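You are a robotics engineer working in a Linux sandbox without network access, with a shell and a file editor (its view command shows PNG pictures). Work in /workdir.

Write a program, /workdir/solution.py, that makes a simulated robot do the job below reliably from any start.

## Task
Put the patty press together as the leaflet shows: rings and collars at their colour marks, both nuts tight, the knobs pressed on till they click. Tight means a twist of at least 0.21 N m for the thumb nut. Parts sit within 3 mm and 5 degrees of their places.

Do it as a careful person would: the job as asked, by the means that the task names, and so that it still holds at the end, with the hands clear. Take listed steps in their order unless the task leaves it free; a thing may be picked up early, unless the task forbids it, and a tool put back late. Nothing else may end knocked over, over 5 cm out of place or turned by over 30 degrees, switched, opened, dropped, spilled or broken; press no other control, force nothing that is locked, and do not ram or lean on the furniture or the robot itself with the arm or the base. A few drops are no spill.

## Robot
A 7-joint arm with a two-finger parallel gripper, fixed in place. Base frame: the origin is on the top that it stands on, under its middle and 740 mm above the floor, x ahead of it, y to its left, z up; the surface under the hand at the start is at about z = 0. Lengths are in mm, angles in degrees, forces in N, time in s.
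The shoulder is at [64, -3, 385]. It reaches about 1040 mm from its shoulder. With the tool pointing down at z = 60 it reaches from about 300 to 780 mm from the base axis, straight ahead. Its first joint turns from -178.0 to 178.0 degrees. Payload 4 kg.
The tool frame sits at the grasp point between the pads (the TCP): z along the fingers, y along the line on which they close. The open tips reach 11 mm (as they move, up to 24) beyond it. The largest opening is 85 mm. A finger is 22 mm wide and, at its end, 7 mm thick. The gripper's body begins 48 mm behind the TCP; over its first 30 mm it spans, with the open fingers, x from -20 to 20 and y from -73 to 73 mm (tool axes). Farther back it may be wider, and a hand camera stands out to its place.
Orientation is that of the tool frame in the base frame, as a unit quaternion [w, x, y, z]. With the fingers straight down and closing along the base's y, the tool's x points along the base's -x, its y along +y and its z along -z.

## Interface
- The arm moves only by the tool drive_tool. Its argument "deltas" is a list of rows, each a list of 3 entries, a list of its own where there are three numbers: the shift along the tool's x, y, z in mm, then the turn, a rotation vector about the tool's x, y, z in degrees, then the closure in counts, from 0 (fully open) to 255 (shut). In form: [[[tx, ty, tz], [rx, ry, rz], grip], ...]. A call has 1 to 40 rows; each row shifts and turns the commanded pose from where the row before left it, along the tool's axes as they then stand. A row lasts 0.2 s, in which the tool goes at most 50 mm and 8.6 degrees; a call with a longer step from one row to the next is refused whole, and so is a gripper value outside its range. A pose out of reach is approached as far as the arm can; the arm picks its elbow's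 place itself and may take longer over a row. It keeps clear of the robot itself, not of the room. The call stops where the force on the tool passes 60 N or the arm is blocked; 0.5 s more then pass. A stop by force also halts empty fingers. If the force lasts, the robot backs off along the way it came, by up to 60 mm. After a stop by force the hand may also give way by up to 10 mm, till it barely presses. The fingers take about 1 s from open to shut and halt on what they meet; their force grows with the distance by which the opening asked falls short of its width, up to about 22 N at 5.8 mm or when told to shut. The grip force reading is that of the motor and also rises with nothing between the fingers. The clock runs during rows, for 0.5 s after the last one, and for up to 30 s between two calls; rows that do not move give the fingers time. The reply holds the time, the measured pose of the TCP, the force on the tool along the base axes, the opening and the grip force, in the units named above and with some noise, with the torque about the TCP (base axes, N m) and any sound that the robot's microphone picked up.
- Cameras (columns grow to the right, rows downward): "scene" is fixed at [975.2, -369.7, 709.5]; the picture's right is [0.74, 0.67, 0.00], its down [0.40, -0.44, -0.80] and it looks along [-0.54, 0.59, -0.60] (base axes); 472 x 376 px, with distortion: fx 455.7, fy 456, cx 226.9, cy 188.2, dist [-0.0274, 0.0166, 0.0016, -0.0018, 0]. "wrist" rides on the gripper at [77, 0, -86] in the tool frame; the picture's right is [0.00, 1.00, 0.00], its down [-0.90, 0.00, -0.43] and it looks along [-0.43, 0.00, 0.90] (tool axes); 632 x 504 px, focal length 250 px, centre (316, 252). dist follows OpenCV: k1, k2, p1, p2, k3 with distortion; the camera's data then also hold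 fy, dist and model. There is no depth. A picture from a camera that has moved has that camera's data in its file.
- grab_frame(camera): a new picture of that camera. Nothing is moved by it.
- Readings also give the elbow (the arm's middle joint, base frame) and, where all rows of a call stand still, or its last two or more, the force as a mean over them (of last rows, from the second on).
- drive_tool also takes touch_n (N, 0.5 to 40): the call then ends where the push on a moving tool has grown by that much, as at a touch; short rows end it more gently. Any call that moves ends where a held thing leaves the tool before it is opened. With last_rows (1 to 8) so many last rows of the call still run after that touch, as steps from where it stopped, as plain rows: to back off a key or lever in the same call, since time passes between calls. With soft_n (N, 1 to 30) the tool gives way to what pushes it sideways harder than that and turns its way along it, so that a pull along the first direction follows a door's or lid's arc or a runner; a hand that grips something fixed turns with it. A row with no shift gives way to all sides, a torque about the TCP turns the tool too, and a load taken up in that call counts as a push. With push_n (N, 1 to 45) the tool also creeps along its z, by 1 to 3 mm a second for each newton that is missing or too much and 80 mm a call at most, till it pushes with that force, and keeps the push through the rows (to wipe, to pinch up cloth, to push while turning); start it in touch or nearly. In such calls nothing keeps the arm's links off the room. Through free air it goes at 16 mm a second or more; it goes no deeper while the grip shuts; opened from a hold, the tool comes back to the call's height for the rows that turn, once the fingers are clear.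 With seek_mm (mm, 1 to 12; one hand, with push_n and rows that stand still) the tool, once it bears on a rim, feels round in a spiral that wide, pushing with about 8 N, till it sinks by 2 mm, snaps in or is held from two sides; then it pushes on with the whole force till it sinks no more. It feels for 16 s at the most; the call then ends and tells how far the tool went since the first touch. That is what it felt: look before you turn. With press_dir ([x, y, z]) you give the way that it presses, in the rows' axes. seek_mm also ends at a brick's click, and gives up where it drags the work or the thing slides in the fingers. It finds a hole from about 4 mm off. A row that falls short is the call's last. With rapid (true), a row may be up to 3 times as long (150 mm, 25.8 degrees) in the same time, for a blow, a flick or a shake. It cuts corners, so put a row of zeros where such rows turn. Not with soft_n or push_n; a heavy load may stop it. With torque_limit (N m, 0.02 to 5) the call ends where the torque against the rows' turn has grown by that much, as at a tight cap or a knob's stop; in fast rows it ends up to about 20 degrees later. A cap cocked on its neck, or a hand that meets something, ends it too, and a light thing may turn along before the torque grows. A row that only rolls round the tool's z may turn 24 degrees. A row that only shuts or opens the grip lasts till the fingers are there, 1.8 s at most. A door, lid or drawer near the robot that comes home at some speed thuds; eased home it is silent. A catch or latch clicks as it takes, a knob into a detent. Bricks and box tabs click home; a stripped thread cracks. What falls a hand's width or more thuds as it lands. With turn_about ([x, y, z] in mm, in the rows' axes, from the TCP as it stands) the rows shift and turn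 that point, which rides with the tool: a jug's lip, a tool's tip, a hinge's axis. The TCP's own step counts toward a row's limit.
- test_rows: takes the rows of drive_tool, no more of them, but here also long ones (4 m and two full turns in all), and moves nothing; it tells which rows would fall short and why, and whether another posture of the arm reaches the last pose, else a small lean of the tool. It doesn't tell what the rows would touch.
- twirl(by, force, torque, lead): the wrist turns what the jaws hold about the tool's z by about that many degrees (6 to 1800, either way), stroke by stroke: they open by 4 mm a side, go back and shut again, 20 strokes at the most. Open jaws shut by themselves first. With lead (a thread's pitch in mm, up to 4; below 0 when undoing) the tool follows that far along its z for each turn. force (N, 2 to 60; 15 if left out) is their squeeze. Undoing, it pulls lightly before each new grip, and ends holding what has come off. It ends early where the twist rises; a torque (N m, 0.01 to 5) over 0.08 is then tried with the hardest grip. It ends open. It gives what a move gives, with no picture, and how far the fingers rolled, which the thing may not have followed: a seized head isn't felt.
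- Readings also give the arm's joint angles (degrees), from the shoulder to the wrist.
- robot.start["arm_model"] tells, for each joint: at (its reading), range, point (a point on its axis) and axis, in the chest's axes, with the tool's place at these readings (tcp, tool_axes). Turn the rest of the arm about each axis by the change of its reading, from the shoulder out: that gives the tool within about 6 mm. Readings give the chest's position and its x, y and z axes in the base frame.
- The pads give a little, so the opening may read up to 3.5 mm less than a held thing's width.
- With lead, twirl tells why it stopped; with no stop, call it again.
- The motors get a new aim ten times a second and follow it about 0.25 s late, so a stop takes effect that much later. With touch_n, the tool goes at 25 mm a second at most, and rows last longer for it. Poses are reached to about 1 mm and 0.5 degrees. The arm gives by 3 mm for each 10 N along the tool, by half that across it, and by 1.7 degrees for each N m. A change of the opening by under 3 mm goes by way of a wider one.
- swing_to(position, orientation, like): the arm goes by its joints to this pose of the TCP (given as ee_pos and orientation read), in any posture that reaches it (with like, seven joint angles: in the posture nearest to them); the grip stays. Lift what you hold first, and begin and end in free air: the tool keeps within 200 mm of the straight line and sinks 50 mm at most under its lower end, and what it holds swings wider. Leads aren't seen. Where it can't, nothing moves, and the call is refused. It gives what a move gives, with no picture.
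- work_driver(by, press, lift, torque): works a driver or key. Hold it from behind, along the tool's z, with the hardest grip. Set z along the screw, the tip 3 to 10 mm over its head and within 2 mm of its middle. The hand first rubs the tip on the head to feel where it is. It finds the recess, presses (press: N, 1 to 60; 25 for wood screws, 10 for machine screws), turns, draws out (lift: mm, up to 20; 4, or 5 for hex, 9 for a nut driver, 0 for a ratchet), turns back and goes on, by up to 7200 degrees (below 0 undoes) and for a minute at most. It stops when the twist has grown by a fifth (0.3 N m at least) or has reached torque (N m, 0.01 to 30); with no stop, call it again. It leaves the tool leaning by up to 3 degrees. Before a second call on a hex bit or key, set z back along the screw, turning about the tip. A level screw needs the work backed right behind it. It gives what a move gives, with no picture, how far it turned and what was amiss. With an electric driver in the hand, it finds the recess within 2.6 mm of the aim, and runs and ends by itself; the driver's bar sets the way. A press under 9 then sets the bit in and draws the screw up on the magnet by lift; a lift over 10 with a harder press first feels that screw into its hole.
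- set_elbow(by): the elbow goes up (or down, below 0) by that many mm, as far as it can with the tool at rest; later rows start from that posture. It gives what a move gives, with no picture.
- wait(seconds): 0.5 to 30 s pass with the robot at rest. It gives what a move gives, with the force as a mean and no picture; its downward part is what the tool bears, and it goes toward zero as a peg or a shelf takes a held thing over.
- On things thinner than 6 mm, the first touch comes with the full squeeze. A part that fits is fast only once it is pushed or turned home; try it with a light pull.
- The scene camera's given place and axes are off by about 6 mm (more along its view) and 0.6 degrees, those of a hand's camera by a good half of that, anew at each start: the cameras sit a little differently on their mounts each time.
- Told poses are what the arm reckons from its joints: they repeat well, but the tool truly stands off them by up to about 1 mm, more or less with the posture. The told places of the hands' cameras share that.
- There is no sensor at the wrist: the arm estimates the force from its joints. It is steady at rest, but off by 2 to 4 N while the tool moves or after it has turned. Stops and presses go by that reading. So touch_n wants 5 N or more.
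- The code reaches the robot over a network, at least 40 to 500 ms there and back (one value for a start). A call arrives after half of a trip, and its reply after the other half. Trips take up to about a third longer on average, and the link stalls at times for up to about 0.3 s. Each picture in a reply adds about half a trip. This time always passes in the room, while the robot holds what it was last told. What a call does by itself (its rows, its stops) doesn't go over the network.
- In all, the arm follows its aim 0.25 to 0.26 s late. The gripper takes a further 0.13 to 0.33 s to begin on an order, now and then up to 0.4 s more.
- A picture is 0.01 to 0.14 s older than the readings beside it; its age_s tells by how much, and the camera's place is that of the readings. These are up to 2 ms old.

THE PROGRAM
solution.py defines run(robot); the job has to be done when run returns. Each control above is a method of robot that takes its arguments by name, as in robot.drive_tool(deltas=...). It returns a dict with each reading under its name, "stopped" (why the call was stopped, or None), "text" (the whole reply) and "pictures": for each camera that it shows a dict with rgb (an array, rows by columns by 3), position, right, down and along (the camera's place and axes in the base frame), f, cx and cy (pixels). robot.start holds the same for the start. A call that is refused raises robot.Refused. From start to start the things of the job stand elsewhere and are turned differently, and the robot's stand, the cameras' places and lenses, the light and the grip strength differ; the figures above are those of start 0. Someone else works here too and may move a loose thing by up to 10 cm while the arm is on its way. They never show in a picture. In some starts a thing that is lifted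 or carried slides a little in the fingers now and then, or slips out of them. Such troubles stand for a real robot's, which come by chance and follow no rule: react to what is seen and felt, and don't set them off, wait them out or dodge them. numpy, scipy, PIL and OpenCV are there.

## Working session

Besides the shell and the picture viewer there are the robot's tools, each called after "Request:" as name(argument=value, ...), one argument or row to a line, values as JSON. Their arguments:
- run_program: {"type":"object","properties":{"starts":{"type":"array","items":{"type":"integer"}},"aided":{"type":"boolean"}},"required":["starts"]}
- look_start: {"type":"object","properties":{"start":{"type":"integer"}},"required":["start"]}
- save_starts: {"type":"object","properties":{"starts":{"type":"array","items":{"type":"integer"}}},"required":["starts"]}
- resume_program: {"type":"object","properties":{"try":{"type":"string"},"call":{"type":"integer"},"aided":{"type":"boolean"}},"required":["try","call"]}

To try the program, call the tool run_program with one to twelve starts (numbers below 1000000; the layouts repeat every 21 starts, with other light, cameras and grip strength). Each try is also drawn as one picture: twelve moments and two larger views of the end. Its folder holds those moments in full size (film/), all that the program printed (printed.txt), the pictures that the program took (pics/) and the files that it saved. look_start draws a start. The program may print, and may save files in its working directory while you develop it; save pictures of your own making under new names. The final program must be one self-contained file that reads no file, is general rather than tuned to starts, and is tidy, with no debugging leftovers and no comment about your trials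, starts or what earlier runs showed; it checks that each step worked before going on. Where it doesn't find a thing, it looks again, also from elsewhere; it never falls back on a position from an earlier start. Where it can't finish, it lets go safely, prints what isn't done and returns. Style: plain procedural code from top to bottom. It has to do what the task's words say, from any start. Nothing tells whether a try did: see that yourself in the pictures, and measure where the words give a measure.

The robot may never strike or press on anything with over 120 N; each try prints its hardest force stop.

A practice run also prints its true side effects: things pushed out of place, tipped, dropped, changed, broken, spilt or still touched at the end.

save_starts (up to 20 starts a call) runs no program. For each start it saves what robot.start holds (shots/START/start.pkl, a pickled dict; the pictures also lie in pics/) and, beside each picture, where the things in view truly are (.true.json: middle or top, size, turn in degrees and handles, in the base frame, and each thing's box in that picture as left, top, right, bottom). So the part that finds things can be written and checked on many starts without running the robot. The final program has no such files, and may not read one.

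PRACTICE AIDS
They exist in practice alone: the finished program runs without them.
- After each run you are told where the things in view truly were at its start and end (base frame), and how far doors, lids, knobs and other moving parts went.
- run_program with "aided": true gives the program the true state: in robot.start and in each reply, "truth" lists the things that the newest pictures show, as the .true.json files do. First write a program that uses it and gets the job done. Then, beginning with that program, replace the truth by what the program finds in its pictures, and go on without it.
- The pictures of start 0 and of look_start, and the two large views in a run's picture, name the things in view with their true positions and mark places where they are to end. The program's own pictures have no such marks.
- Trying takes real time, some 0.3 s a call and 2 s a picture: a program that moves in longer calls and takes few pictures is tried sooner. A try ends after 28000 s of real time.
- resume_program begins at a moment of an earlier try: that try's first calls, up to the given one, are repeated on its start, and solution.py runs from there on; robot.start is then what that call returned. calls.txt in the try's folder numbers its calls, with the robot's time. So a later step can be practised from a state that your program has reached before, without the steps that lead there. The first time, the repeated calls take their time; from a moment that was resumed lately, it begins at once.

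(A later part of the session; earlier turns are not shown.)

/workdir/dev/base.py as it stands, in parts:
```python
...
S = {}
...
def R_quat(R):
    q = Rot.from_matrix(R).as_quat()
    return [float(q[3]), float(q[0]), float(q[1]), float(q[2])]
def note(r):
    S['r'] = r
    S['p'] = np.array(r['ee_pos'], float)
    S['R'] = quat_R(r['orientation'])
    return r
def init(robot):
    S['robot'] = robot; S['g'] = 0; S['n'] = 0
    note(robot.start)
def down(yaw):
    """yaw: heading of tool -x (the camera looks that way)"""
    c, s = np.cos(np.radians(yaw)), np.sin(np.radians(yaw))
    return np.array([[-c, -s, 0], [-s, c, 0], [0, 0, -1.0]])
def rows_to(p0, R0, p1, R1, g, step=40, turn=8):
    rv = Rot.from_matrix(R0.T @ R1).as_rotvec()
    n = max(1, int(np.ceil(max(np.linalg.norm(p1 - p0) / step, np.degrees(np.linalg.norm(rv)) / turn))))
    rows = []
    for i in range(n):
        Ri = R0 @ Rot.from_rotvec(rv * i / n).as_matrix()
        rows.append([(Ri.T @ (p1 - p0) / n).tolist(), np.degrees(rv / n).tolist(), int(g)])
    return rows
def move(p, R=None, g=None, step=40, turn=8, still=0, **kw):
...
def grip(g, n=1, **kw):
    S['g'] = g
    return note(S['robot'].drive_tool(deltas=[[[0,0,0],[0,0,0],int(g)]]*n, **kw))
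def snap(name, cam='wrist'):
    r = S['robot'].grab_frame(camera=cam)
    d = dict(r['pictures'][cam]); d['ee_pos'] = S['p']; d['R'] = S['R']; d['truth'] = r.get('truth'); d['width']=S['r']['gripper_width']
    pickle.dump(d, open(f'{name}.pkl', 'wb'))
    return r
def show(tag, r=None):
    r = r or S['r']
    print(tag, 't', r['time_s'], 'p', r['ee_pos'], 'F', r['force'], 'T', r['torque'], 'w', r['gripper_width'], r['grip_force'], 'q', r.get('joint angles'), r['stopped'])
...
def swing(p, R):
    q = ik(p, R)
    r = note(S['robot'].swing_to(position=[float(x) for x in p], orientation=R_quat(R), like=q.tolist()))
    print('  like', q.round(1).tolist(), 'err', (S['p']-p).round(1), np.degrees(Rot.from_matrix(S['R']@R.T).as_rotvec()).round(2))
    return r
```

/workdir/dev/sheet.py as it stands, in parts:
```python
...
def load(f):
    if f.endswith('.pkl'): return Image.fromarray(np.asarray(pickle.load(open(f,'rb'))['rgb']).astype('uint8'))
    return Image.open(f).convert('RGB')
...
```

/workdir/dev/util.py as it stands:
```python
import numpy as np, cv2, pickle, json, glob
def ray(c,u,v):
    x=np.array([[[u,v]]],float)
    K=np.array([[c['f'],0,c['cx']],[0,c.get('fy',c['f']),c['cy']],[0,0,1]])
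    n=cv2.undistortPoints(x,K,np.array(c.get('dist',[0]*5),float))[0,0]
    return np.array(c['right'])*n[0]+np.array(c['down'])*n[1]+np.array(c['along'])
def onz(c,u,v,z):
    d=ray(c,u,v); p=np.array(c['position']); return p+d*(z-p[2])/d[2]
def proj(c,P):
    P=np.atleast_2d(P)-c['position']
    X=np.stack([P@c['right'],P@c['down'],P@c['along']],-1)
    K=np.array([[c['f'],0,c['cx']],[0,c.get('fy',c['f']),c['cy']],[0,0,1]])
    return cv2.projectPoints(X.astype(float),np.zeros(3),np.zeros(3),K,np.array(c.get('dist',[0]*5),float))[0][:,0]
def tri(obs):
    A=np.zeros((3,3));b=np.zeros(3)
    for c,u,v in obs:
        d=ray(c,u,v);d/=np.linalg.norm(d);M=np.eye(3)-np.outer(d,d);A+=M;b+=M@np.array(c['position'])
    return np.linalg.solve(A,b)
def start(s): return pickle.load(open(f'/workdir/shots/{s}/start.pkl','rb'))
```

View /workdir/pics/a.png

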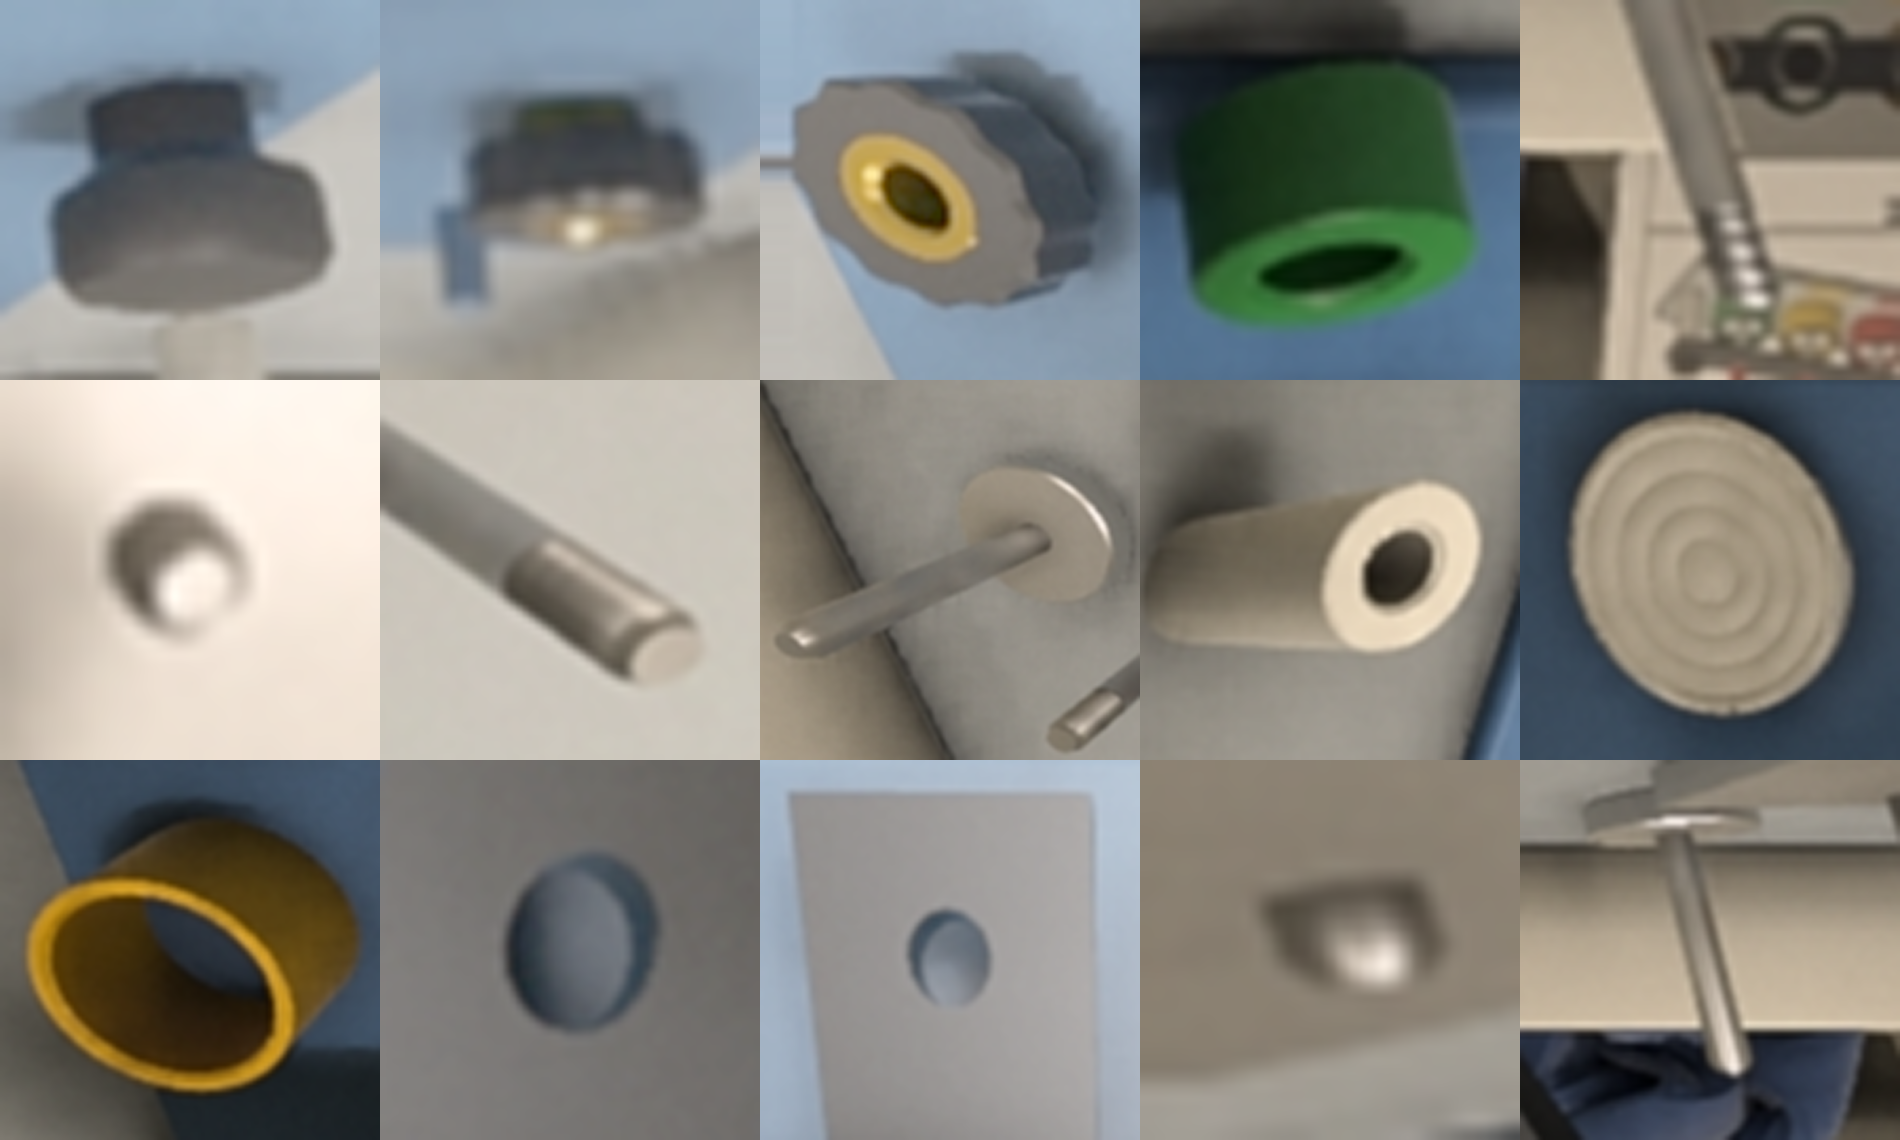

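View /workdir/pics/b.png

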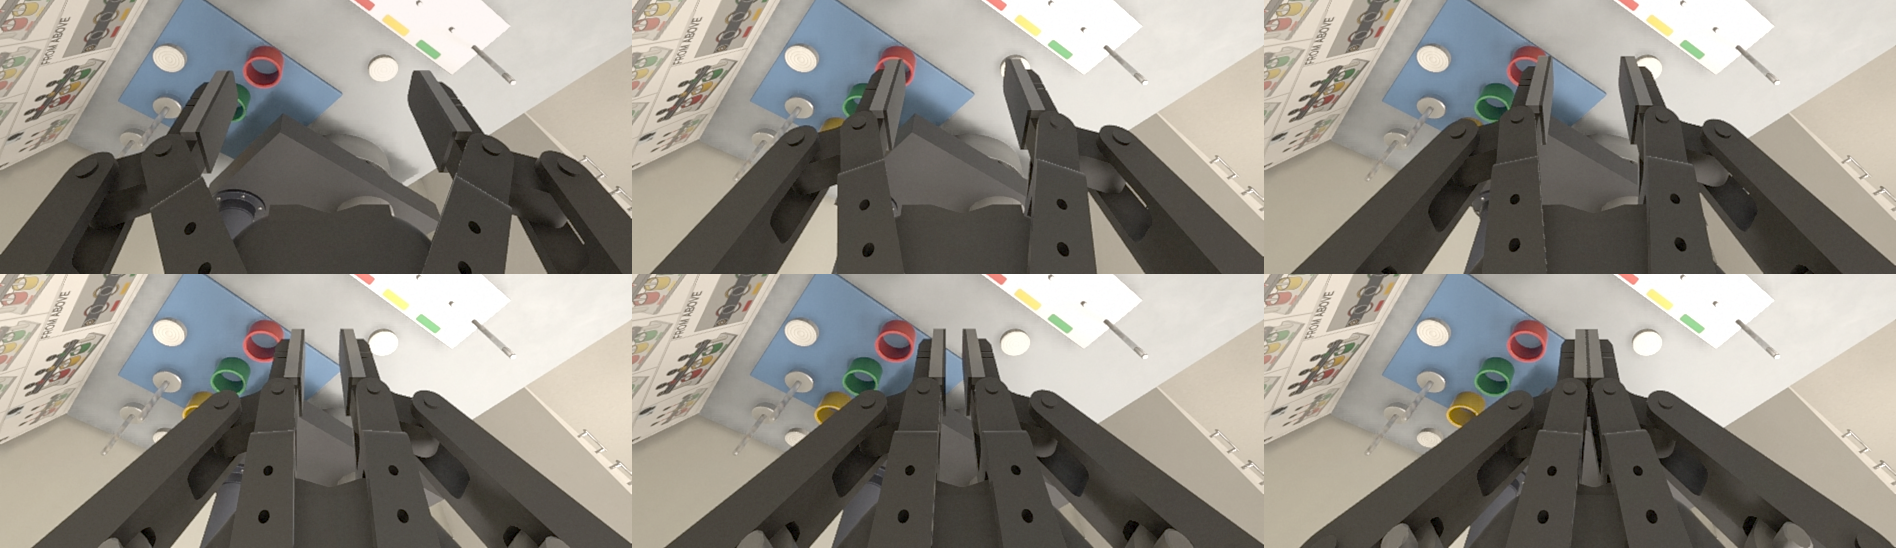

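```bash
cd /workdir/dev; cat > ba.py <<'EOF'
from util import *
import sys
from scipy.spatial.transform import Rotation as Rot
from scipy.optimize import least_squares
np.set_printoptions(precision=2,suppress=True,linewidth=150)
V=[pickle.load(open(f'/workdir/runs/006_start0/v{k:02d}.pkl','rb')) for k in range(33)]
CAM_R=Rot.from_euler('xyz',[-25.46,0,90],degrees=True).as_matrix()
mode=sys.argv[1]; gam=float(sys.argv[2])
for v in V:
    v['im']=cv2.GaussianBlur(((v['rgb']/255.)**gam*255).astype('float32'),(0,0),0.6)
    if mode=='cam':
        v['P']=np.array(v['position']);v['C']=Rot.from_matrix(np.array([v['right'],v['down'],v['along']]).T).as_matrix()
    else:
        v['P']=v['ee_pos']+v['R']@[76.6,0,-86.6]; v['C']=v['R']@CAM_R
par=dict(dx=0,dy=0,dz=0,rx=0,ry=0,rz=0,f=249.6,k1=0,bx=356,by=166,ba=-87,bz=8,L=135,W=55,mx=65,my=-45,ml=22,mw=6,post=117,pr=4,py=0,
 ringR=28,ringr=24,ringh=40,colR=11,colh=22,discR=23,disch=10)
objs=[('ring',139,271),('ring',46,272),('ring',-52,270),('col',610,160),('col',657,194),('col',563,132),('disc',245,118)]
for i,o in enumerate(objs): par[f'x{i}']=o[1];par[f'y{i}']=o[2]
def cam(v,p,k):
    return v['P']+v['C']@[p['dx'],p['dy'],p['dz']]+[p.get(f'vx{k}',0),p.get(f'vy{k}',0),p.get(f'vz{k}',0)], v['C']@Rot.from_rotvec(np.radians([p['rx'],p['ry'],p['rz']])).as_matrix()
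def seg(a,b,n):
    t=np.linspace(0,1,n)[:,None];a=np.array(a,float);b=np.array(b,float)
    return np.hstack([a+t*(b-a),np.tile((b-a)/np.linalg.norm(b-a),(n,1))])
def circ(c,r,n=32):
    a=np.arange(n)*2*np.pi/n
    return np.c_[c[0]+r*np.cos(a),c[1]+r*np.sin(a),c[2]+0*a,-np.sin(a),np.cos(a),0*a]
def model(p,eye):
    E=[];z=p['bz']
    for s in(-1,1):
        E+=[seg((-120,s*p['W'],z),(120,s*p['W'],z),20),seg((s*p['L'],-45,z),(s*p['L'],45,z),10)]
        for m in(-1,0,1):
            x=m*p['mx'];y=p['my']
            E+=[seg((x-17,y+s*p['mw'],z+.2),(x+17,y+s*p['mw'],z+.2),10),seg((x+s*p['ml'],y-2.5,z+.2),(x+s*p['ml'],y+2.5,z+.2),4)]
    R=Rot.from_euler('z',p['ba'],degrees=True).as_matrix();t=np.array([p['bx'],p['by'],0]);e=R.T@(eye-t)
    for s in(-1,1):
        c=np.array([s*p['post'],p['py'],0]);d=e-c;n=np.array([-d[1],d[0],0]);n/=np.linalg.norm(n)
        for q in(-1,1):E.append(seg(c+q*n*p['pr']+[0,0,20],c+q*n*p['pr']+[0,0,90],14))
    E=np.vstack(E);E=[np.c_[E[:,:3]@R.T+t,E[:,3:]@R.T]]
    for i,o in enumerate(objs):
        c=(p[f'x{i}'],p[f'y{i}'],p[o[0]+'h']);E.append(circ(c,p[o[0]+'R']))
        if o[0]=='ring':E.append(circ(c,p['ringr']))
    return np.vstack(E)
def pr(P,R,p,X):
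    Y=(X-P)@R;n=Y[:,:2]/np.maximum(Y[:,2:],1);n=n*(1+p['k1']*np.minimum((n*n).sum(1,keepdims=True),4))
    return n*p['f']+[316,252]
def measure(p,rad):
    obs=[]
    for k,v in enumerate(V):
        P,R=cam(v,p,k);E=model(p,P);u=pr(P,R,p,E[:,:3]);t=pr(P,R,p,E[:,:3]+.1*E[:,3:])-u
        n=np.c_[-t[:,1],t[:,0]];n/=np.linalg.norm(n,axis=1)[:,None]
        s=np.arange(-rad,rad+.01,.25);q=(u[:,None]+n[:,None]*s[None,:,None]).astype('float32')
        f=lambda q:cv2.remap(v['im'],q[...,0].astype('float32'),q[...,1].astype('float32'),cv2.INTER_CUBIC)
        g=np.linalg.norm(f(q+n[:,None]*.75)-f(q-n[:,None]*.75),axis=2)
        j=g.argmax(1);i=np.arange(len(j));ok=(j>0)&(j<len(s)-1)&(g.max(1)>12)&(u[:,0]>5)&(u[:,0]<626)&(u[:,1]>5)&(u[:,1]<295)
        j=j.clip(1,len(s)-2);a,b,c=g[i,j-1],g[i,j],g[i,j+1];d=s[j]+.25*.5*(a-c)/(a-2*b+c-1e-9)
        obs.append((ok,n[ok],(u+n*d[:,None])[ok]))
    return obs
def solve(names,rad):
    obs=measure(par,rad)
    def res(x):
        p=dict(par);p.update(zip(names,x));r=[]
        for k,(v,(ok,n,u)) in enumerate(zip(V,obs)):
            if only is not None and k!=only: continue
            P,R=cam(v,p,k);r.append(((pr(P,R,p,model(p,P)[ok,:3])-u)*n).sum(1))
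        return np.concatenate(r)
    s=least_squares(res,[par.get(n,0) for n in names],loss='cauchy',f_scale=rad/6,max_nfev=8,x_scale='jac')
    par.update(zip(names,s.x));return np.median(abs(s.fun)),len(s.fun)
only=None
for rad in(6,4,3,2,2):print(solve([n for n in par if n not in(('f','k1','ringh','colh','L','W')if rad>2 else('ringh','colh'))],rad))
print({k:round(float(v),3) for k,v in par.items()})
for only in range(0,33):
    r=solve([f'vx{only}',f'vy{only}',f'vz{only}'],2);v=V[only]
    if r[1]>150:print(only,round(r[0],3),r[1],np.array([par[f'v{a}{only}'] for a in 'xyz']),v['position']-v['ee_pos']-v['R']@[76.6,0,-86.6])
EOF
(python3 ba.py cam 1 > /tmp/a.txt &  python3 ba.py ee 1 > /tmp/b.txt; wait); cat /tmp/a.txt /tmp/b.txt
```

```text
(np.float64(1.0017865651084152), 3333)
(np.float64(0.5359357854238178), 3908)
(np.float64(0.4702655724895676), 3757)
(np.float64(0.3383747888707427), 3523)
(np.float64(0.33886400031554104), 3549)
{'dx': -3.712, 'dy': -2.978, 'dz': -2.67, 'rx': -0.151, 'ry': 0.301, 'rz': -0.013, 'f': 250.004, 'k1': 0.0, 'bx': 355.517, 'by': 166.09, 'ba': -86.791, 'bz': 14.521, 'L': 134.027, 'W': 54.142, 'mx': 67.975, 'my': -44.434, 'ml': 22.757, 'mw': 6.501, 'post': 120.087, 'pr': 3.879, 'py': -0.329, 'ringR': 25.846, 'ringr': 25.853, 'ringh': 40.0, 'colR': 8.195, 'colh': 22.0, 'discR': 23.073, 'disch': 10.805, 'x0': 137.566, 'y0': 272.547, 'x1': 46.39, 'y1': 273.043, 'x2': -54.529, 'y2': 267.911, 'x3': 611.753, 'y3': 160.269, 'x4': 658.751, 'y4': 194.105, 'x5': 564.353, 'y5': 130.135, 'x6': 244.614, 'y6': 117.734}
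0 0.187 232 [-0.23 -0.02 -0.37] [-0.1  -0.23  0.4 ]
1 0.248 208 [ 0.16 -0.17  0.16] [-0.54 -0.    0.2 ]
2 0.16 194 [ 0.11 -0.09 -0.19] [-0.55  0.17  0.51]
3 0.293 205 [-0.11  0.19 -0.11] [-0.46  0.18  0.11]
4 0.21 183 [ 0.04 -0.15 -0.14] [-0.91  0.26  0.33]
6 0.17 158 [-0.19  0.13 -0.2 ] [-0.47  0.01 -0.15]
7 0.26 167 [-0.13 -0.05 -0.12] [-0.73 -0.14 -0.02]
22 0.246 211 [-0.21  0.03  0.45] [-0.5   0.52  0.31]
26 0.267 256 [ 0.07 -0.34 -0.34] [-0.83  0.38 -0.05]
(np.float64(1.027628404418517), 3352)
(np.float64(0.5550034669604332), 3909)
(np.float64(0.47313632092412994), 3782)
(np.float64(0.34515121610668625), 3571)
(np.float64(0.3382921681756238), 3560)
{'dx': -3.547, 'dy': -3.005, 'dz': -2.679, 'rx': -0.156, 'ry': 0.264, 'rz': -0.011, 'f': 249.255, 'k1': 0.0, 'bx': 355.754, 'by': 165.729, 'ba': -86.815, 'bz': 14.72, 'L': 134.005, 'W': 54.22, 'mx': 68.055, 'my': -44.452, 'ml': 22.861, 'mw': 6.512, 'post': 120.247, 'pr': 3.912, 'py': -0.248, 'ringR': 25.732, 'ringr': 25.741, 'ringh': 40.0, 'colR': 8.253, 'colh': 22.0, 'discR': 23.115, 'disch': 11.113, 'x0': 138.627, 'y0': 272.055, 'x1': 46.524, 'y1': 272.849, 'x2': -54.739, 'y2': 267.887, 'x3': 612.163, 'y3': 159.64, 'x4': 659.258, 'y4': 194.037, 'x5': 565.099, 'y5': 130.541, 'x6': 244.739, 'y6': 117.387}
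0 0.207 237 [-0.49 -0.45 -0.28] [-0.1  -0.23  0.4 ]
1 0.223 207 [ 0.14 -0.05  0.18] [-0.54 -0.    0.2 ]
2 0.163 191 [ 0.05 -0.1  -0.05] [-0.55  0.17  0.51]
3 0.242 199 [ 0.01  0.01 -0.07] [-0.46  0.18  0.11]
4 0.19 182 [-0.02 -0.01 -0.1 ] [-0.91  0.26  0.33]
6 0.196 162 [-0.04  0.01 -0.68] [-0.47  0.01 -0.15]
7 0.278 178 [0.13 0.11 0.18] [-0.73 -0.14 -0.02]
22 0.236 216 [-0.19  0.3   0.16] [-0.5   0.52  0.31]
26 0.292 254 [ 0.13 -0.17 -0.39] [-0.83  0.38 -0.05]
numpy/_core/fromnumeric.py:3860: RuntimeWarning: Mean of empty slice.
  return _methods._mean(a, axis=axis, dtype=dtype,
numpy/_core/_methods.py:144: RuntimeWarning: invalid value encountered in scalar divide
  ret = ret.dtype.type(ret / rcount)
numpy/_core/fromnumeric.py:3860: RuntimeWarning: Mean of empty slice.
  return _methods._mean(a, axis=axis, dtype=dtype,
numpy/_core/_methods.py:144: RuntimeWarning: invalid value encountered in scalar divide
  ret = ret.dtype.type(ret / rcount)
```

```bash
cd /workdir/dev; python3 - <<'EOF'
s=open('ba.py').read()
s=s.replace("dx=0,dy=0,dz=0,rx=0,ry=0","dx=-3.6,dy=-2.0,dz=-.7,rx=-.15,ry=.28").replace("bz=8,","bz=12,").replace("mx=65","mx=68").replace("ml=22,mw=6,post=117","ml=23,mw=6.5,post=120").replace("ba=-87","ba=-86.8").replace("disch=10","disch=9")
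s=s.replace("j=g.argmax(1);i=np.arange(len(j));ok=(j>0)&(j<len(s)-1)&(g.max(1)>12)","pk=np.zeros_like(g);pk[:,1:-1]=(g[:,1:-1]>=g[:,2:])&(g[:,1:-1]>g[:,:-2]);j=(pk*np.minimum(g,30)*np.exp(-(s/rad)**2)).argmax(1);i=np.arange(len(j));ok=(j>0)&(j<len(s)-1)&(g[i,j]>12)")
s=s.replace("for rad in(6,4,3,2,2):print(solve([n for n in par if n not in(('f','k1','ringh','colh','L','W')if rad>2 else('ringh','colh'))],rad))","for rad in(4,3,3,2,2,2):print(solve([n for n in par if n not in(('f','k1','ringh','colh','L','W','ringR','ringr','colR')if rad>2 else('ringh',))],rad))")
s=s.replace("if r[1]>150","if r[1]>90")
open('ba.py','w').write(s)
EOF
(python3 ba.py cam 1 > /tmp/a.txt &  python3 ba.py ee 1 > /tmp/b.txt; wait) 2>/dev/null; cat /tmp/a.txt /tmp/b.txt;  python3 ba.py cam 2 2>/dev/null | head -7
```

```text
(np.float64(0.37245370055952837), 3929)
(np.float64(0.2947870316595541), 4022)
(np.float64(0.288851702986457), 4034)
(np.float64(0.25735588530444364), 3977)
(np.float64(0.2598732007071356), 4030)
(np.float64(0.2590192815272454), 4022)
{'dx': -3.721, 'dy': -2.921, 'dz': -2.641, 'rx': -0.141, 'ry': 0.304, 'rz': -0.026, 'f': 250.23, 'k1': -0.001, 'bx': 355.491, 'by': 166.146, 'ba': -86.775, 'bz': 14.515, 'L': 133.969, 'W': 54.102, 'mx': 67.925, 'my': -44.352, 'ml': 22.73, 'mw': 6.47, 'post': 120.026, 'pr': 3.893, 'py': -0.298, 'ringR': 27.732, 'ringr': 23.805, 'ringh': 40.0, 'colR': 10.939, 'colh': 22.269, 'discR': 23.088, 'disch': 10.83, 'x0': 138.243, 'y0': 270.253, 'x1': 45.561, 'y1': 271.158, 'x2': -52.324, 'y2': 269.206, 'x3': 608.716, 'y3': 159.854, 'x4': 655.589, 'y4': 193.953, 'x5': 561.731, 'y5': 131.842, 'x6': 244.635, 'y6': 117.785}
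0 0.168 252 [-0.15  0.02 -0.11] [-0.1  -0.23  0.4 ]
1 0.194 221 [ 0.14 -0.1   0.2 ] [-0.54 -0.    0.2 ]
2 0.154 200 [ 0.15 -0.02 -0.08] [-0.55  0.17  0.51]
3 0.252 219 [-0.1   0.15 -0.21] [-0.46  0.18  0.11]
4 0.196 186 [ 0.03 -0.07 -0.04] [-0.91  0.26  0.33]
5 0.172 133 [0.18 0.26 0.02] [-0.79 -0.17 -0.07]
6 0.171 170 [-0.19  0.11 -0.14] [-0.47  0.01 -0.15]
7 0.233 182 [-0.13 -0.01 -0.2 ] [-0.73 -0.14 -0.02]
15 0.208 99 [0.11 0.05 0.02] [-0.75  0.31  0.2 ]
21 0.179 120 [0.07 0.46 1.32] [-0.85  0.05  0.19]
22 0.217 232 [ 0.01 -0.2   0.03] [-0.5   0.52  0.31]
23 0.254 96 [-0.08  0.08 -0.5 ] [-0.62  0.24  0.21]
24 0.32 141 [-0.19  0.04  0.09] [-0.52  0.28 -0.09]
25 0.329 150 [0.08 0.2  0.1 ] [-0.97  0.02  0.1 ]
26 0.219 276 [ 0.02 -0.07 -0.16] [-0.83  0.38 -0.05]
27 0.227 126 [ 0.02 -0.66  1.63] [-0.81  0.76 -0.17]
28 0.192 160 [-0.06 -0.28  0.16] [-0.78  0.5  -0.17]
29 0.25 125 [-0.26 -0.36  0.2 ] [-0.22  0.32 -0.29]
30 0.219 164 [-0.34  0.29 -0.01] [-0.51 -0.11  0.12]
31 0.262 123 [-0.28 -0.12 -0.22] [-0.65  0.31  0.52]
32 0.243 175 [-0.06  0.09  0.16] [-0.71  0.19 -0.38]
(np.float64(0.4116644709508934), 3937)
(np.float64(0.32174297992940315), 4046)
(np.float64(0.3160107090301595), 4044)
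(np.float64(0.27387546408309343), 3974)
(np.float64(0.2700288949427816), 4017)
(np.float64(0.268466678807268), 4025)
{'dx': -3.533, 'dy': -3.195, 'dz': -1.899, 'rx': -0.14, 'ry': 0.269, 'rz': -0.02, 'f': 249.198, 'k1': -0.0, 'bx': 355.756, 'by': 165.761, 'ba': -86.819, 'bz': 14.234, 'L': 133.976, 'W': 54.172, 'mx': 68.023, 'my': -44.363, 'ml': 22.854, 'mw': 6.485, 'post': 120.214, 'pr': 3.92, 'py': -0.209, 'ringR': 27.66, 'ringr': 23.796, 'ringh': 40.0, 'colR': 10.957, 'colh': 21.698, 'discR': 23.11, 'disch': 10.532, 'x0': 138.426, 'y0': 270.203, 'x1': 45.905, 'y1': 271.196, 'x2': -51.818, 'y2': 269.319, 'x3': 609.144, 'y3': 159.606, 'x4': 656.114, 'y4': 193.663, 'x5': 562.113, 'y5': 131.663, 'x6': 244.788, 'y6': 117.418}
0 0.162 252 [-0.4  -0.3   0.14] [-0.1  -0.23  0.4 ]
1 0.229 221 [0.17 0.05 0.38] [-0.54 -0.    0.2 ]
2 0.178 200 [0.12 0.   0.2 ] [-0.55  0.17  0.51]
3 0.237 219 [ 0.02 -0.06  0.07] [-0.46  0.18  0.11]
4 0.18 186 [-0.01  0.04  0.07] [-0.91  0.26  0.33]
5 0.183 131 [ 0.04 -0.24 -0.07] [-0.79 -0.17 -0.07]
6 0.194 171 [-0.03  0.06 -0.42] [-0.47  0.01 -0.15]
7 0.21 182 [ 0.03  0.01 -0.31] [-0.73 -0.14 -0.02]
15 0.205 99 [ 0.21  0.14 -0.02] [-0.75  0.31  0.2 ]
21 0.197 120 [0.1  0.16 1.1 ] [-0.85  0.05  0.19]
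22 0.234 234 [-0.14  0.2  -0.06] [-0.5   0.52  0.31]
23 0.29 103 [-0.18  0.22 -0.06] [-0.62  0.24  0.21]
24 0.242 143 [-0.25 -0.21 -0.38] [-0.52  0.28 -0.09]
25 0.253 150 [0.   0.03 0.04] [-0.97  0.02  0.1 ]
26 0.251 277 [ 0.06  0.35 -0.21] [-0.83  0.38 -0.05]
27 0.18 126 [ 0.26 -0.44  0.84] [-0.81  0.76 -0.17]
28 0.198 159 [-0.46 -0.08 -0.05] [-0.78  0.5  -0.17]
29 0.237 126 [ 0.04 -0.28 -0.12] [-0.22  0.32 -0.29]
30 0.211 163 [-0.37 -0.12  0.28] [-0.51 -0.11  0.12]
31 0.245 122 [-0.27  0.05  0.07] [-0.65  0.31  0.52]
32 0.239 175 [-0.13  0.09 -0.09] [-0.71  0.19 -0.38]
(np.float64(0.386031032975288), 3913)
(np.float64(0.3019965758719582), 4015)
(np.float64(0.29871251228695894), 4027)
(np.float64(0.2584156032809878), 3953)
(np.float64(0.25934603258098216), 4011)
(np.float64(0.2574908314556245), 4022)
{'dx': -3.735, 'dy': -2.879, 'dz': -2.778, 'rx': -0.13, 'ry': 0.303, 'rz': -0.028, 'f': 250.349, 'k1': -0.001, 'bx': 355.51, 'by': 166.111, 'ba': -86.785, 'bz': 14.517, 'L': 133.887, 'W': 54.085, 'mx': 67.921, 'my': -44.382, 'ml': 22.91, 'mw': 6.635, 'post': 120.085, 'pr': 3.947, 'py': -0.328, 'ringR': 27.635, 'ringr': 24.006, 'ringh': 40.0, 'colR': 10.87, 'colh': 22.42, 'discR': 23.02, 'disch': 10.936, 'x0': 138.233, 'y0': 270.186, 'x1': 45.602, 'y1': 271.221, 'x2': -52.352, 'y2': 269.157, 'x3': 608.729, 'y3': 159.779, 'x4': 655.622, 'y4': 193.896, 'x5': 561.754, 'y5': 131.759, 'x6': 244.692, 'y6': 117.721}
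```

```bash
cd /workdir
cat >> dev/base.py <<'EOF'
def cnt(w): return int(np.clip(round((85.5 - w) / 0.336), 0, 255))
def tip(w): return 11 + np.sqrt(57.15**2 - (w / 2 - 5.5)**2) - 43.55
def err(p, R): return (S['p']-p).round(1).tolist(), np.degrees(Rot.from_matrix(S['R']@R.T).as_rotvec()).round(2).tolist()
def exact(p, R, **kw):
    p = np.array(p, float)
    out=[]
    for i in range(4):
        move(p, R, **kw); out.append(err(p, R))
        if np.linalg.norm((S['p'] - p)[:2]) < 0.25: break
    print('   exact', out)
EOF
cat > dev/e4.py <<'EOF'
B=np.array([355.76,165.76,0]);BA=-86.82
def st(x): return B+x*np.array([np.cos(np.radians(BA)),np.sin(np.radians(BA)),0])
UP=np.array([0,0,1.])
def pick(name,xy,yaw,w,ztip,H=190):
    R=down(yaw);p=np.array([xy[0],xy[1],ztip+tip(w)])
    swing(np.array([xy[0],xy[1],H]),R)
    move(p+UP*60,R,g=cnt(min(85,w+24))); snap(name+'_0')
    exact(p,R,step=15); grip(255); show(name+' grip'); snap(name+'_1')
    move([xy[0],xy[1],H],R,step=25); show(name+' lift')
def place(name,x,w,ztip,over,H=190,yaw=BA):
    R=down(yaw);p=st(x)+UP*(ztip+tip(w))
    swing(np.array([p[0],p[1],H]),R)
    exact(p+UP*over,R,step=20); snap(name+'_2'); show(name+' over')
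    move(p-UP*3,R,step=3,touch_n=6); show(name+' down'); print('    ',err(p,R), [l for l in S['r']['text'].split('\n')[11:]])
    grip(cnt(w+12)); snap(name+'_3')
    move([p[0],p[1],H],R,step=25)
def run(robot):
    init(robot)
    R=down(200)
    swing(np.array([480,50,100.]),R)
    for w in (85,46,20):
        move((480,50,40),R,g=cnt(w),still=3); show('pre')
        move((480,50,0),R,step=2,touch_n=6); show(f'touch {w} {tip(w)}'); print(S['r']['text'].split('\n')[11:])
        grip(S['g'],2); show('rest')
    move((480,50,60),R)
    for d in (0.3,0.3,0.3,-0.3,-0.3,-0.3,1,-1,3,-3):
        p0=S['p']; note(robot.drive_tool(deltas=[[[d,0,0],[0,0,0],S['g']]])); print(d,(S['R'].T@(S['p']-p0)).round(1),S['r']['force'])
    move((480,50,190),R)
    for i,(xy,yaw,z,x) in enumerate((((244.8,117.4),270,0,-68),((52,388.5),270,8,0),((-194,281.3),310,0,68))):
        if i: swing(np.array([200,330,200.]),down(260))
        pick(f'disc{i}',xy,yaw,46,z+2)
        if i: swing(np.array([200,330,200.]),down(260))
        place(f'disc{i}',x,46,16,12)
    for i,(xy,x) in enumerate((((138.4,270.2),-68),((-51.8,269.3),0),((45.9,271.2),68))):
        swing(np.array([200,330,200.]),down(260))
        pick(f'ring{i}',xy,270,56,8+16,H=200)
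        swing(np.array([200,330,200.]),down(260))
        place(f'ring{i}',x,56,30,16)
    snap('end')
EOF
sed -i 's/w+24/w+(14 if w==56 else 24)/' dev/e4.py; cat dev/base.py dev/e4.py > solution.py
```

```text
(no output)
```

Request:
run_program(
  starts=[0],
  aided=true,
)

```text
start 0: the program crashed; ended at 98 s after 63 calls; force stops 0; side effects: none; picture: runs/007_start0/film.png
truly, at the start (base frame, mm): press base middle [356.0, 166.0, 49.0], turned -87.0 degrees; red mould ring middle [139.0, 271.0, 24.0], turned -1.0 degrees; press plunger middle [-166.0, 359.0, 42.0], turned -4.0 degrees; red stem collar middle [610.0, 160.0, 15.0], turned 124.0 degrees; mould disc middle [245.0, 118.0, 6.0], turned 39.0 degrees; yellow mould ring middle [-52.0, 270.0, 24.0], turned 0.0 degrees; press plunger middle [-39.0, 347.0, 50.0], turned 130.0 degrees; yellow stem collar middle [657.0, 194.0, 15.0], turned 75.0 degrees; mould disc middle [52.0, 389.0, 14.0], turned -82.0 degrees; green mould ring middle [46.0, 272.0, 24.0], turned -114.0 degrees; press plunger middle [366.0, 350.0, 42.0], turned -177.0 degrees; green stem collar middle [563.0, 132.0, 15.0], turned 2.0 degrees; spacer sleeve middle [447.0, 373.0, 29.0], turned -168.0 degrees; spacer sleeve middle [795.0, 130.0, 29.0], turned 76.0 degrees; press bridge middle [725.0, 275.0, 25.0], turned 90.0 degrees; plunger knob middle [528.0, 209.0, 21.0], turned -107.0 degrees
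truly, at the end (base frame, mm): press base middle [356.0, 166.0, 49.0], turned -87.0 degrees; mould disc middle [-194.0, 282.0, 6.0], turned 113.0 degrees; red mould ring middle [139.0, 271.0, 24.0], turned -1.0 degrees; press plunger middle [-166.0, 359.0, 42.0], turned -4.0 degrees; red stem collar middle [610.0, 160.0, 15.0], turned 124.0 degrees; mould disc middle [245.0, 118.0, 6.0], turned 39.0 degrees; yellow mould ring middle [-52.0, 270.0, 24.0], turned 0.0 degrees; press plunger middle [-39.0, 347.0, 50.0], turned 130.0 degrees; yellow stem collar middle [657.0, 194.0, 15.0], turned 75.0 degrees; mould disc middle [357.0, 166.0, 20.0], turned -79.0 degrees; green mould ring middle [46.0, 272.0, 24.0], turned -114.0 degrees; press plunger middle [366.0, 350.0, 42.0], turned -177.0 degrees; green stem collar middle [563.0, 132.0, 15.0], turned 2.0 degrees; spacer sleeve middle [447.0, 373.0, 29.0], turned -168.0 degrees; spacer sleeve middle [795.0, 130.0, 29.0], turned 76.0 degrees; press bridge middle [725.0, 275.0, 25.0], turned 90.0 degrees
0, -0.0, 36.2, -1.2] err [ 0.1 -0.1  0.2] [ 0.16 -0.    0.  ]
   exact [([0.9, -0.6, -0.5], [-0.16, 0.0, 0.0]), ([-0.2, 0.5, -0.2], [-0.16, 0.0, -0.16]), ([-0.6, -0.4, 0.5], [0.65, -0.0, -0.08]), ([0.3, 0.7, 0.3], [-0.08, 0.08, 0.49])]
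disc1 grip t 79.0 p [52.3, 389.1, 32.1] F [0.5, 0.3, -0.8] T [0.09, 0.14, -0.16] w 45.9 21.2 q [90.4, 51.0, -0.7, 117.5, 2.5, 11.7, -2.9] None
disc1 lift t 81.3 p [52.7, 387.9, 189.9] F [-0.5, 2.2, 0.4] T [-0.23, -0.24, -0.22] w 45.9 21.7 q [89.4, 29.0, -2.3, 114.7, 2.2, 36.6, -3.3] None
  like [67.0, 24.9, 0.0, 119.9, -0.0, 35.2, 13.0] err [ 0.5  0.1 -0.1] [0.01 0.16 0.02]
  like [29.3, 24.5, 0.0, 124.0, -0.0, 31.5, 63.9] err [-0.3 -0.3 -0.2] [ 0.   0.  -0.1]
   exact [([-0.2, -0.1, -0.1], [0.0, 0.0, -0.1])]
disc1 over t 88.6 p [355.6, 165.7, 49.8] F [1.1, 0.3, 0.2] T [-0.02, 0.03, -0.04] w 45.9 21.8 q [28.9, 46.9, -0.2, 127.3, 1.3, 5.8, 62.8] None
disc1 down t 90.6 p [355.7, 166.1, 38.0] F [0.3, 0.7, 1.1] T [0.17, 0.09, 0.05] w 45.9 22.0 q [29.0, 49.0, -0.2, 127.0, 1.4, 4.0, 62.6] stopped in row 5: the force on the tool changed by as much as was asked; the commanded pose now lies on the row's line, as far along as the tool got
     ([-0.1, 0.3, 0.1], [0.0, 0.0, -0.1]) ['chest axes: [[1.0, 0.0, 0.0], [0.0, 1.0, 0.0], [0.0, 0.0, 1.0]]', "stopped in row 5: the force on the tool changed by as much as was asked; the commanded pose now lies on the row's line, as far along as the tool got"]
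  like [67.0, 24.9, 0.0, 119.9, -0.0, 35.2, 13.0] err [ 0.  -0.2 -0.3] [-0.25 -0.06  0.34]
Traceback (most recent call last):
  File "solution.py", line 114, in run
    pick(f'disc{i}',xy,yaw,46,z+2)
    ~~~~^^^^^^^^^^^^^^^^^^^^^^^^^^
  File "solution.py", line 89, in pick
    swing(np.array([xy[0],xy[1],H]),R)
    ~~~~~^^^^^^^^^^^^^^^^^^^^^^^^^^^^^
  File "solution.py", line 71, in swing
    r = note(S['robot'].swing_to(position=[float(x) for x in p], orientation=R_quat(R), like=q.tolist()))
             ~~~~~~~~~~~~~~~~~~~^^^^^^^^^^^^^^^^^^^^^^^^^^^^^^^^^^^^^^^^^^^^^^^^^^^^^^^^^^^^^^^^^^^^^^^^
Refused: it found no way there; nothing moved
```

```bash
cd /workdir; sed 's/ q \[[^]]*\]//' runs/007_start0/printed.txt | grep -v like | cut -c1-260
```

```text
pre t 7.8 p [479.8, 49.3, 40.5] F [-3.8, -0.6, 5.8] T [0.52, -1.02, 0.22] w 85.1 0.1 None
touch 85 11.005969740094187 t 12.1 p [480.3, 49.4, 10.4] F [-1.0, 2.3, 2.2] T [-0.33, -0.03, -0.1] w 85.1 0.1 stopped in row 18: the force on the tool changed by as much as was asked; the commanded pose now lies on the row's line, as far along as the tool got
['chest axes: [[1.0, 0.0, 0.0], [0.0, 1.0, 0.0], [0.0, 0.0, 1.0]]', "stopped in row 18: the force on the tool changed by as much as was asked; the commanded pose now lies on the row's line, as far along as the tool got"]
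rest t 13.1 p [480.4, 49.4, 10.4] F [-1.0, 1.9, 2.3] T [-0.32, -0.02, -0.09] w 85.1 0.1 None
pre t 14.5 p [479.8, 50.1, 39.9] F [0.9, 1.4, -0.4] T [0.05, 0.24, -0.25] w 45.2 0.1 None
touch 46 21.854710274019467 t 17.4 p [479.0, 50.1, 21.3] F [-1.1, 0.0, 2.3] T [-0.21, -0.24, 0.2] w 45.2 0.3 stopped in row 11: the force on the tool changed by as much as was asked; the commanded pose now lies on the row's line, as far along as the tool got
['chest axes: [[1.0, 0.0, 0.0], [0.0, 1.0, 0.0], [0.0, 0.0, 1.0]]', "stopped in row 11: the force on the tool changed by as much as was asked; the commanded pose now lies on the row's line, as far along as the tool got"]
rest t 18.4 p [479.1, 50.1, 21.3] F [-1.1, 0.2, 2.0] T [-0.23, -0.23, 0.21] w 45.2 0.3 None
pre t 19.8 p [480.2, 50.3, 40.0] F [-1.5, 0.3, 0.5] T [-0.27, -0.1, 0.02] w 20.5 0.1 None
touch 20 24.422559184224824 t 22.7 p [481.0, 49.8, 23.9] F [1.4, -0.2, 0.9] T [0.06, -0.13, 0.01] w 20.5 0.1 stopped in row 11: the force on the tool changed by as much as was asked; the commanded pose now lies on the row's line, as far along as the tool got
['chest axes: [[1.0, 0.0, 0.0], [0.0, 1.0, 0.0], [0.0, 0.0, 1.0]]', "stopped in row 11: the force on the tool changed by as much as was asked; the commanded pose now lies on the row's line, as far along as the tool got"]
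rest t 23.7 p [480.8, 49.7, 23.9] F [1.2, -0.1, 0.7] T [0.06, -0.11, 0.06] w 20.5 0.0 None
0.3 [0.7 0.4 0.3] [0.5, -0.6, -0.1]
0.3 [ 0.1 -0.1 -0.1] [0.9, -0.7, 0.7]
0.3 [ 1.  -0.4  0.1] [0.2, -0.4, 0.0]
-0.3 [-0.1  0.1  0.1] [0.0, -0.5, 0.2]
-0.3 [-0.9  0.5 -0.2] [0.6, -0.5, -0.1]
-0.3 [ 0.  -0.1  0. ] [0.2, -0.2, -0.4]
1 [ 1.  -0.5  0.3] [0.5, -0.6, 0.7]
-1 [-1.2  0.4  0.2] [1.3, -1.5, 1.2]
3 [ 2.9  0.4 -0.4] [-0.1, -1.1, 0.5]
-3 [-2.5 -0.7  0.2] [1.1, -1.0, -0.4]
   exact [([2.6, 1.9, 115.7], [-0.16, 0.49, -0.16]), ([4.3, 2.8, 101.8], [-0.41, 0.73, 0.32]), ([5.4, 4.2, 87.9], [-0.65, 1.3, 0.16]), ([6.3, 3.9, 73.1], [-0.73, 1.22, 0.16])]
disc0 grip t 49.4 p [251.3, 121.3, 97.0] F [0.9, -2.1, -0.6] T [0.11, 0.09, 0.15] w 0.0 18.1 None
disc0 lift t 51.0 p [244.4, 117.5, 190.3] F [2.1, -1.4, -1.5] T [0.09, 0.16, -0.04] w 0.0 18.1 None
   exact [([0.1, 0.5, -0.4], [0.08, 0.08, -0.1]), ([0.3, 0.6, 0.1], [0.08, -0.08, -0.1]), ([-0.7, -0.6, 0.2], [-0.07, -0.25, 0.31]), ([0.3, 0.3, 0.2], [-0.07, -0.25, 0.31])]
disc0 over t 61.0 p [352.3, 234.0, 50.1] F [0.3, -1.4, -1.9] T [-0.08, 0.06, 0.18] w 0.0 17.5 None
disc0 down t 62.7 p [351.9, 233.5, 44.4] F [0.0, 0.1, 1.7] T [0.1, 0.12, 0.14] w 0.0 18.0 stopped in row 4: the force on the tool changed by as much as was asked; the commanded pose now lies on the row's line, as far along as the tool got
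     ([-0.1, -0.2, 6.5], [-0.09, 0.24, -0.1]) ['chest axes: [[1.0, 0.0, 0.0], [0.0, 1.0, 0.0], [0.0, 0.0, 1.0]]', "stopped in row 4: the force on the tool changed by as much as was asked; the commanded pose now lies on the row's line, as far along as the tool 
   exact [([0.9, -0.6, -0.5], [-0.16, 0.0, 0.0]), ([-0.2, 0.5, -0.2], [-0.16, 0.0, -0.16]), ([-0.6, -0.4, 0.5], [0.65, -0.0, -0.08]), ([0.3, 0.7, 0.3], [-0.08, 0.08, 0.49])]
disc1 grip t 79.0 p [52.3, 389.1, 32.1] F [0.5, 0.3, -0.8] T [0.09, 0.14, -0.16] w 45.9 21.2 None
disc1 lift t 81.3 p [52.7, 387.9, 189.9] F [-0.5, 2.2, 0.4] T [-0.23, -0.24, -0.22] w 45.9 21.7 None
   exact [([-0.2, -0.1, -0.1], [0.0, 0.0, -0.1])]
disc1 over t 88.6 p [355.6, 165.7, 49.8] F [1.1, 0.3, 0.2] T [-0.02, 0.03, -0.04] w 45.9 21.8 None
disc1 down t 90.6 p [355.7, 166.1, 38.0] F [0.3, 0.7, 1.1] T [0.17, 0.09, 0.05] w 45.9 22.0 stopped in row 5: the force on the tool changed by as much as was asked; the commanded pose now lies on the row's line, as far along as the tool got
     ([-0.1, 0.3, 0.1], [0.0, 0.0, -0.1]) ['chest axes: [[1.0, 0.0, 0.0], [0.0, 1.0, 0.0], [0.0, 0.0, 1.0]]', "stopped in row 5: the force on the tool changed by as much as was asked; the commanded pose now lies on the row's line, as far along as the tool got"
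Traceback (most recent call last):
  File "solution.py", line 114, in run
    pick(f'disc{i}',xy,yaw,46,z+2)
    ~~~~^^^^^^^^^^^^^^^^^^^^^^^^^^
  File "solution.py", line 89, in pick
    swing(np.array([xy[0],xy[1],H]),R)
    ~~~~~^^^^^^^^^^^^^^^^^^^^^^^^^^^^^
  File "solution.py", line 71, in swing
Refused: it found no way there; nothing moved
```

```bash
cd /workdir
python3 - <<'EOF'
s=open('/workdir/dev/base.py').read()
s+='''
def ik(p, R):
    w = np.array(p) - 309.5 * R[:, 2] - [60, 0, 384.8]
    d = np.linalg.norm(w)
    c = (d * d - 420.8**2 - 314.4**2) / (2 * 420.8 * 314.4)
    if abs(c) > 1: return None
    j1, j4 = np.arctan2(w[1], w[0]), np.arccos(c)
    j2 = np.arctan2(np.hypot(w[0], w[1]), w[2]) - np.arctan2(314.4 * np.sin(j4), 420.8 + 314.4 * c)
    U = (Rot.from_rotvec(np.radians(np.arange(-30, 31, 5))[:, None] * w / d) * Rot.from_euler('ZY', [j1, j2])).as_matrix()
    M = (U @ Rot.from_euler('y', j4).as_matrix()).transpose(0, 2, 1) @ (R * [-1, -1, 1])
    def zyz(M, s): return np.arctan2(s*M[:,1,2], s*M[:,0,2]), s*np.arccos(M[:,2,2].clip(-1,1)), np.arctan2(s*M[:,2,1], -s*M[:,2,0])
    Q=[]
    for s in (1,-1):
        a,b,c = zyz(U,1); e,f,g = zyz(M,s)
        Q.append(np.degrees(np.c_[a,b,-c,a*0+j4,-e,f,-g]))
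    Q=np.vstack(Q)
    return Q[np.argmin(Q[:,2]**2*2+Q[:,4]**2)]
def swing(p, R):
    p=np.array(p,float)
    q = ik(p, R)
    r = note(S['robot'].swing_to(position=[float(x) for x in p], orientation=R_quat(R), like=q.tolist()))
    if np.abs(q-r['joint angles']).max()>8 or r['stopped']: print('  like', q.round(1).tolist(), r['joint angles'], r['stopped'])
    S['cp'],S['cR']=p,R
    return r
def move(p, R=None, g=None, step=40, turn=8, still=0, **kw):
    p = np.array(p, float)
    if R is None: R = S['cR']
    if g is not None: S['g'] = g
    p0=S['cp']
    rows = rows_to(p0, S['cR'], p, R, S['g'], step, turn) + [[[0,0,0],[0,0,0],int(S['g'])]]*still
    for i in range(0, len(rows), 40):
        r = note(S['robot'].drive_tool(deltas=rows[i:i+40], **kw))
        if r['stopped']: break
    S['cp'],S['cR']=p,R
    if r['stopped'] and "row's line" in r['stopped']:
        d=(p-p0)/np.linalg.norm(p-p0); S['cp']=p0+d*(d@(S['p']-p0))
    elif np.linalg.norm(S['p']-p)>3: S['cp'],S['cR']=S['p'],S['R']; print('SHORT',r['text'].split('\\n')[9:])
    return r
def show(tag, r=None):
    r = r or S['r']
    ex={k:v for k,v in r.items() if k not in ('stopped', 'text', 'time_s', 'ee_pos', 'orientation', 'force', 'torque', 'gripper_width', 'grip_force', 'joint angles', 'elbow', 'chest position', 'chest axes', 'truth', 'pictures', 'arm_model') and not k.startswith('stopped in')}
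    print(tag, 't', r['time_s'], 'p', r['ee_pos'], 'F', r['force'], 'T', r['torque'], 'w', r['gripper_width'], r['grip_force'], (r['stopped'] or '')[:60], ex or '')
def init(robot):
    S['robot'] = robot; S['g'] = 0; S['n'] = 0
    note(robot.start); S['cp'],S['cR']=S['p'],S['R']
'''
open('/workdir/dev/base.py','w').write(s)
EOF
cat > dev/e5h.py <<'EOF'
B=np.array([355.76,165.76,0]);BA=-86.82
def st(x): return B+x*np.array([np.cos(np.radians(BA)),np.sin(np.radians(BA)),0])
UP=np.array([0,0,1.])
def pitch(t): return Rot.from_euler('y',t,degrees=True).as_matrix()
def pick(name,xy,yaw,w,ztip,H=190,t=0):
    R=down(yaw)@pitch(t);p=np.array([xy[0],xy[1],ztip])-R[:,2]*tip(w)
    if xy[0]<150: swing([200,330,230.],down(260))
    swing([p[0],p[1],H],R)
    move(p+UP*60,R,g=cnt(min(85,w+(14 if w==56 else 24)))); snap(name+'_0')
    move(p,R,step=15); grip(255); show(name+' grip'); snap(name+'_1')
    move([p[0],p[1],H],R,step=25)
    if xy[0]<150: swing([200,330,230.],down(260))
def place(name,x,w,ztip,over,H=190,yaw=BA,t=0,release=True):
    R=down(yaw)@pitch(t);p=st(x)+UP*ztip-R[:,2]*tip(w)
    swing([p[0],p[1],H],R)
    move(p+UP*over,R,step=20); snap(name+'_2')
    move(p-UP*3,R,step=3,touch_n=8); show(name+' down'); print('    ',err(p,R))
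    if release:
        grip(cnt(w+12)); snap(name+'_3')
        move([p[0],p[1],H],R,step=25)
EOF
cat > dev/e5.py <<'EOF'
def run(robot):
    init(robot)
    for i,(xy,yaw,z,x,t) in enumerate((((244.8,117.4),212,0,0,-9),((52,388.5),270,8,-68,0),((-194,281.3),310,0,68,0))):
        pick(f'disc{i}',xy,yaw,46,z+3,t=t)
        place(f'disc{i}',x,46,17,12,t=t)
    for i,(xy,x) in enumerate((((138.4,270.2),-68),((-51.8,269.3),0),((45.9,271.2),68))):
        pick(f'ring{i}',xy,270,56,8+16,H=200)
        place(f'ring{i}',x,56,30,16)
    for i,(xy,yaw,z,x) in enumerate((((366,349.5),220,0,-68),((-39,346.3),270,8,0),((-166,358.3),290,0,68))):
        pick(f'plunger{i}',xy,yaw,10,z+58,H=220)
        place(f'plunger{i}',x,10,83,27,H=220)
    for i,(xy,yaw,x,t) in enumerate((((446.7,372.5),200,-120,0),((794,129.7),190,120,8))):
        pick(f'sleeve{i}',xy,yaw,20,38,H=200,t=t)
        place(f'sleeve{i}',x,20,52,88,H=200,t=t)
    pick('bridge',(724,274.6),270,32,20,H=170)
    place('bridge',0,32,72,43,H=170)
    snap('end')
EOF
cat dev/base.py dev/e5h.py dev/e5.py > solution.py
```

```text
(no output)
```

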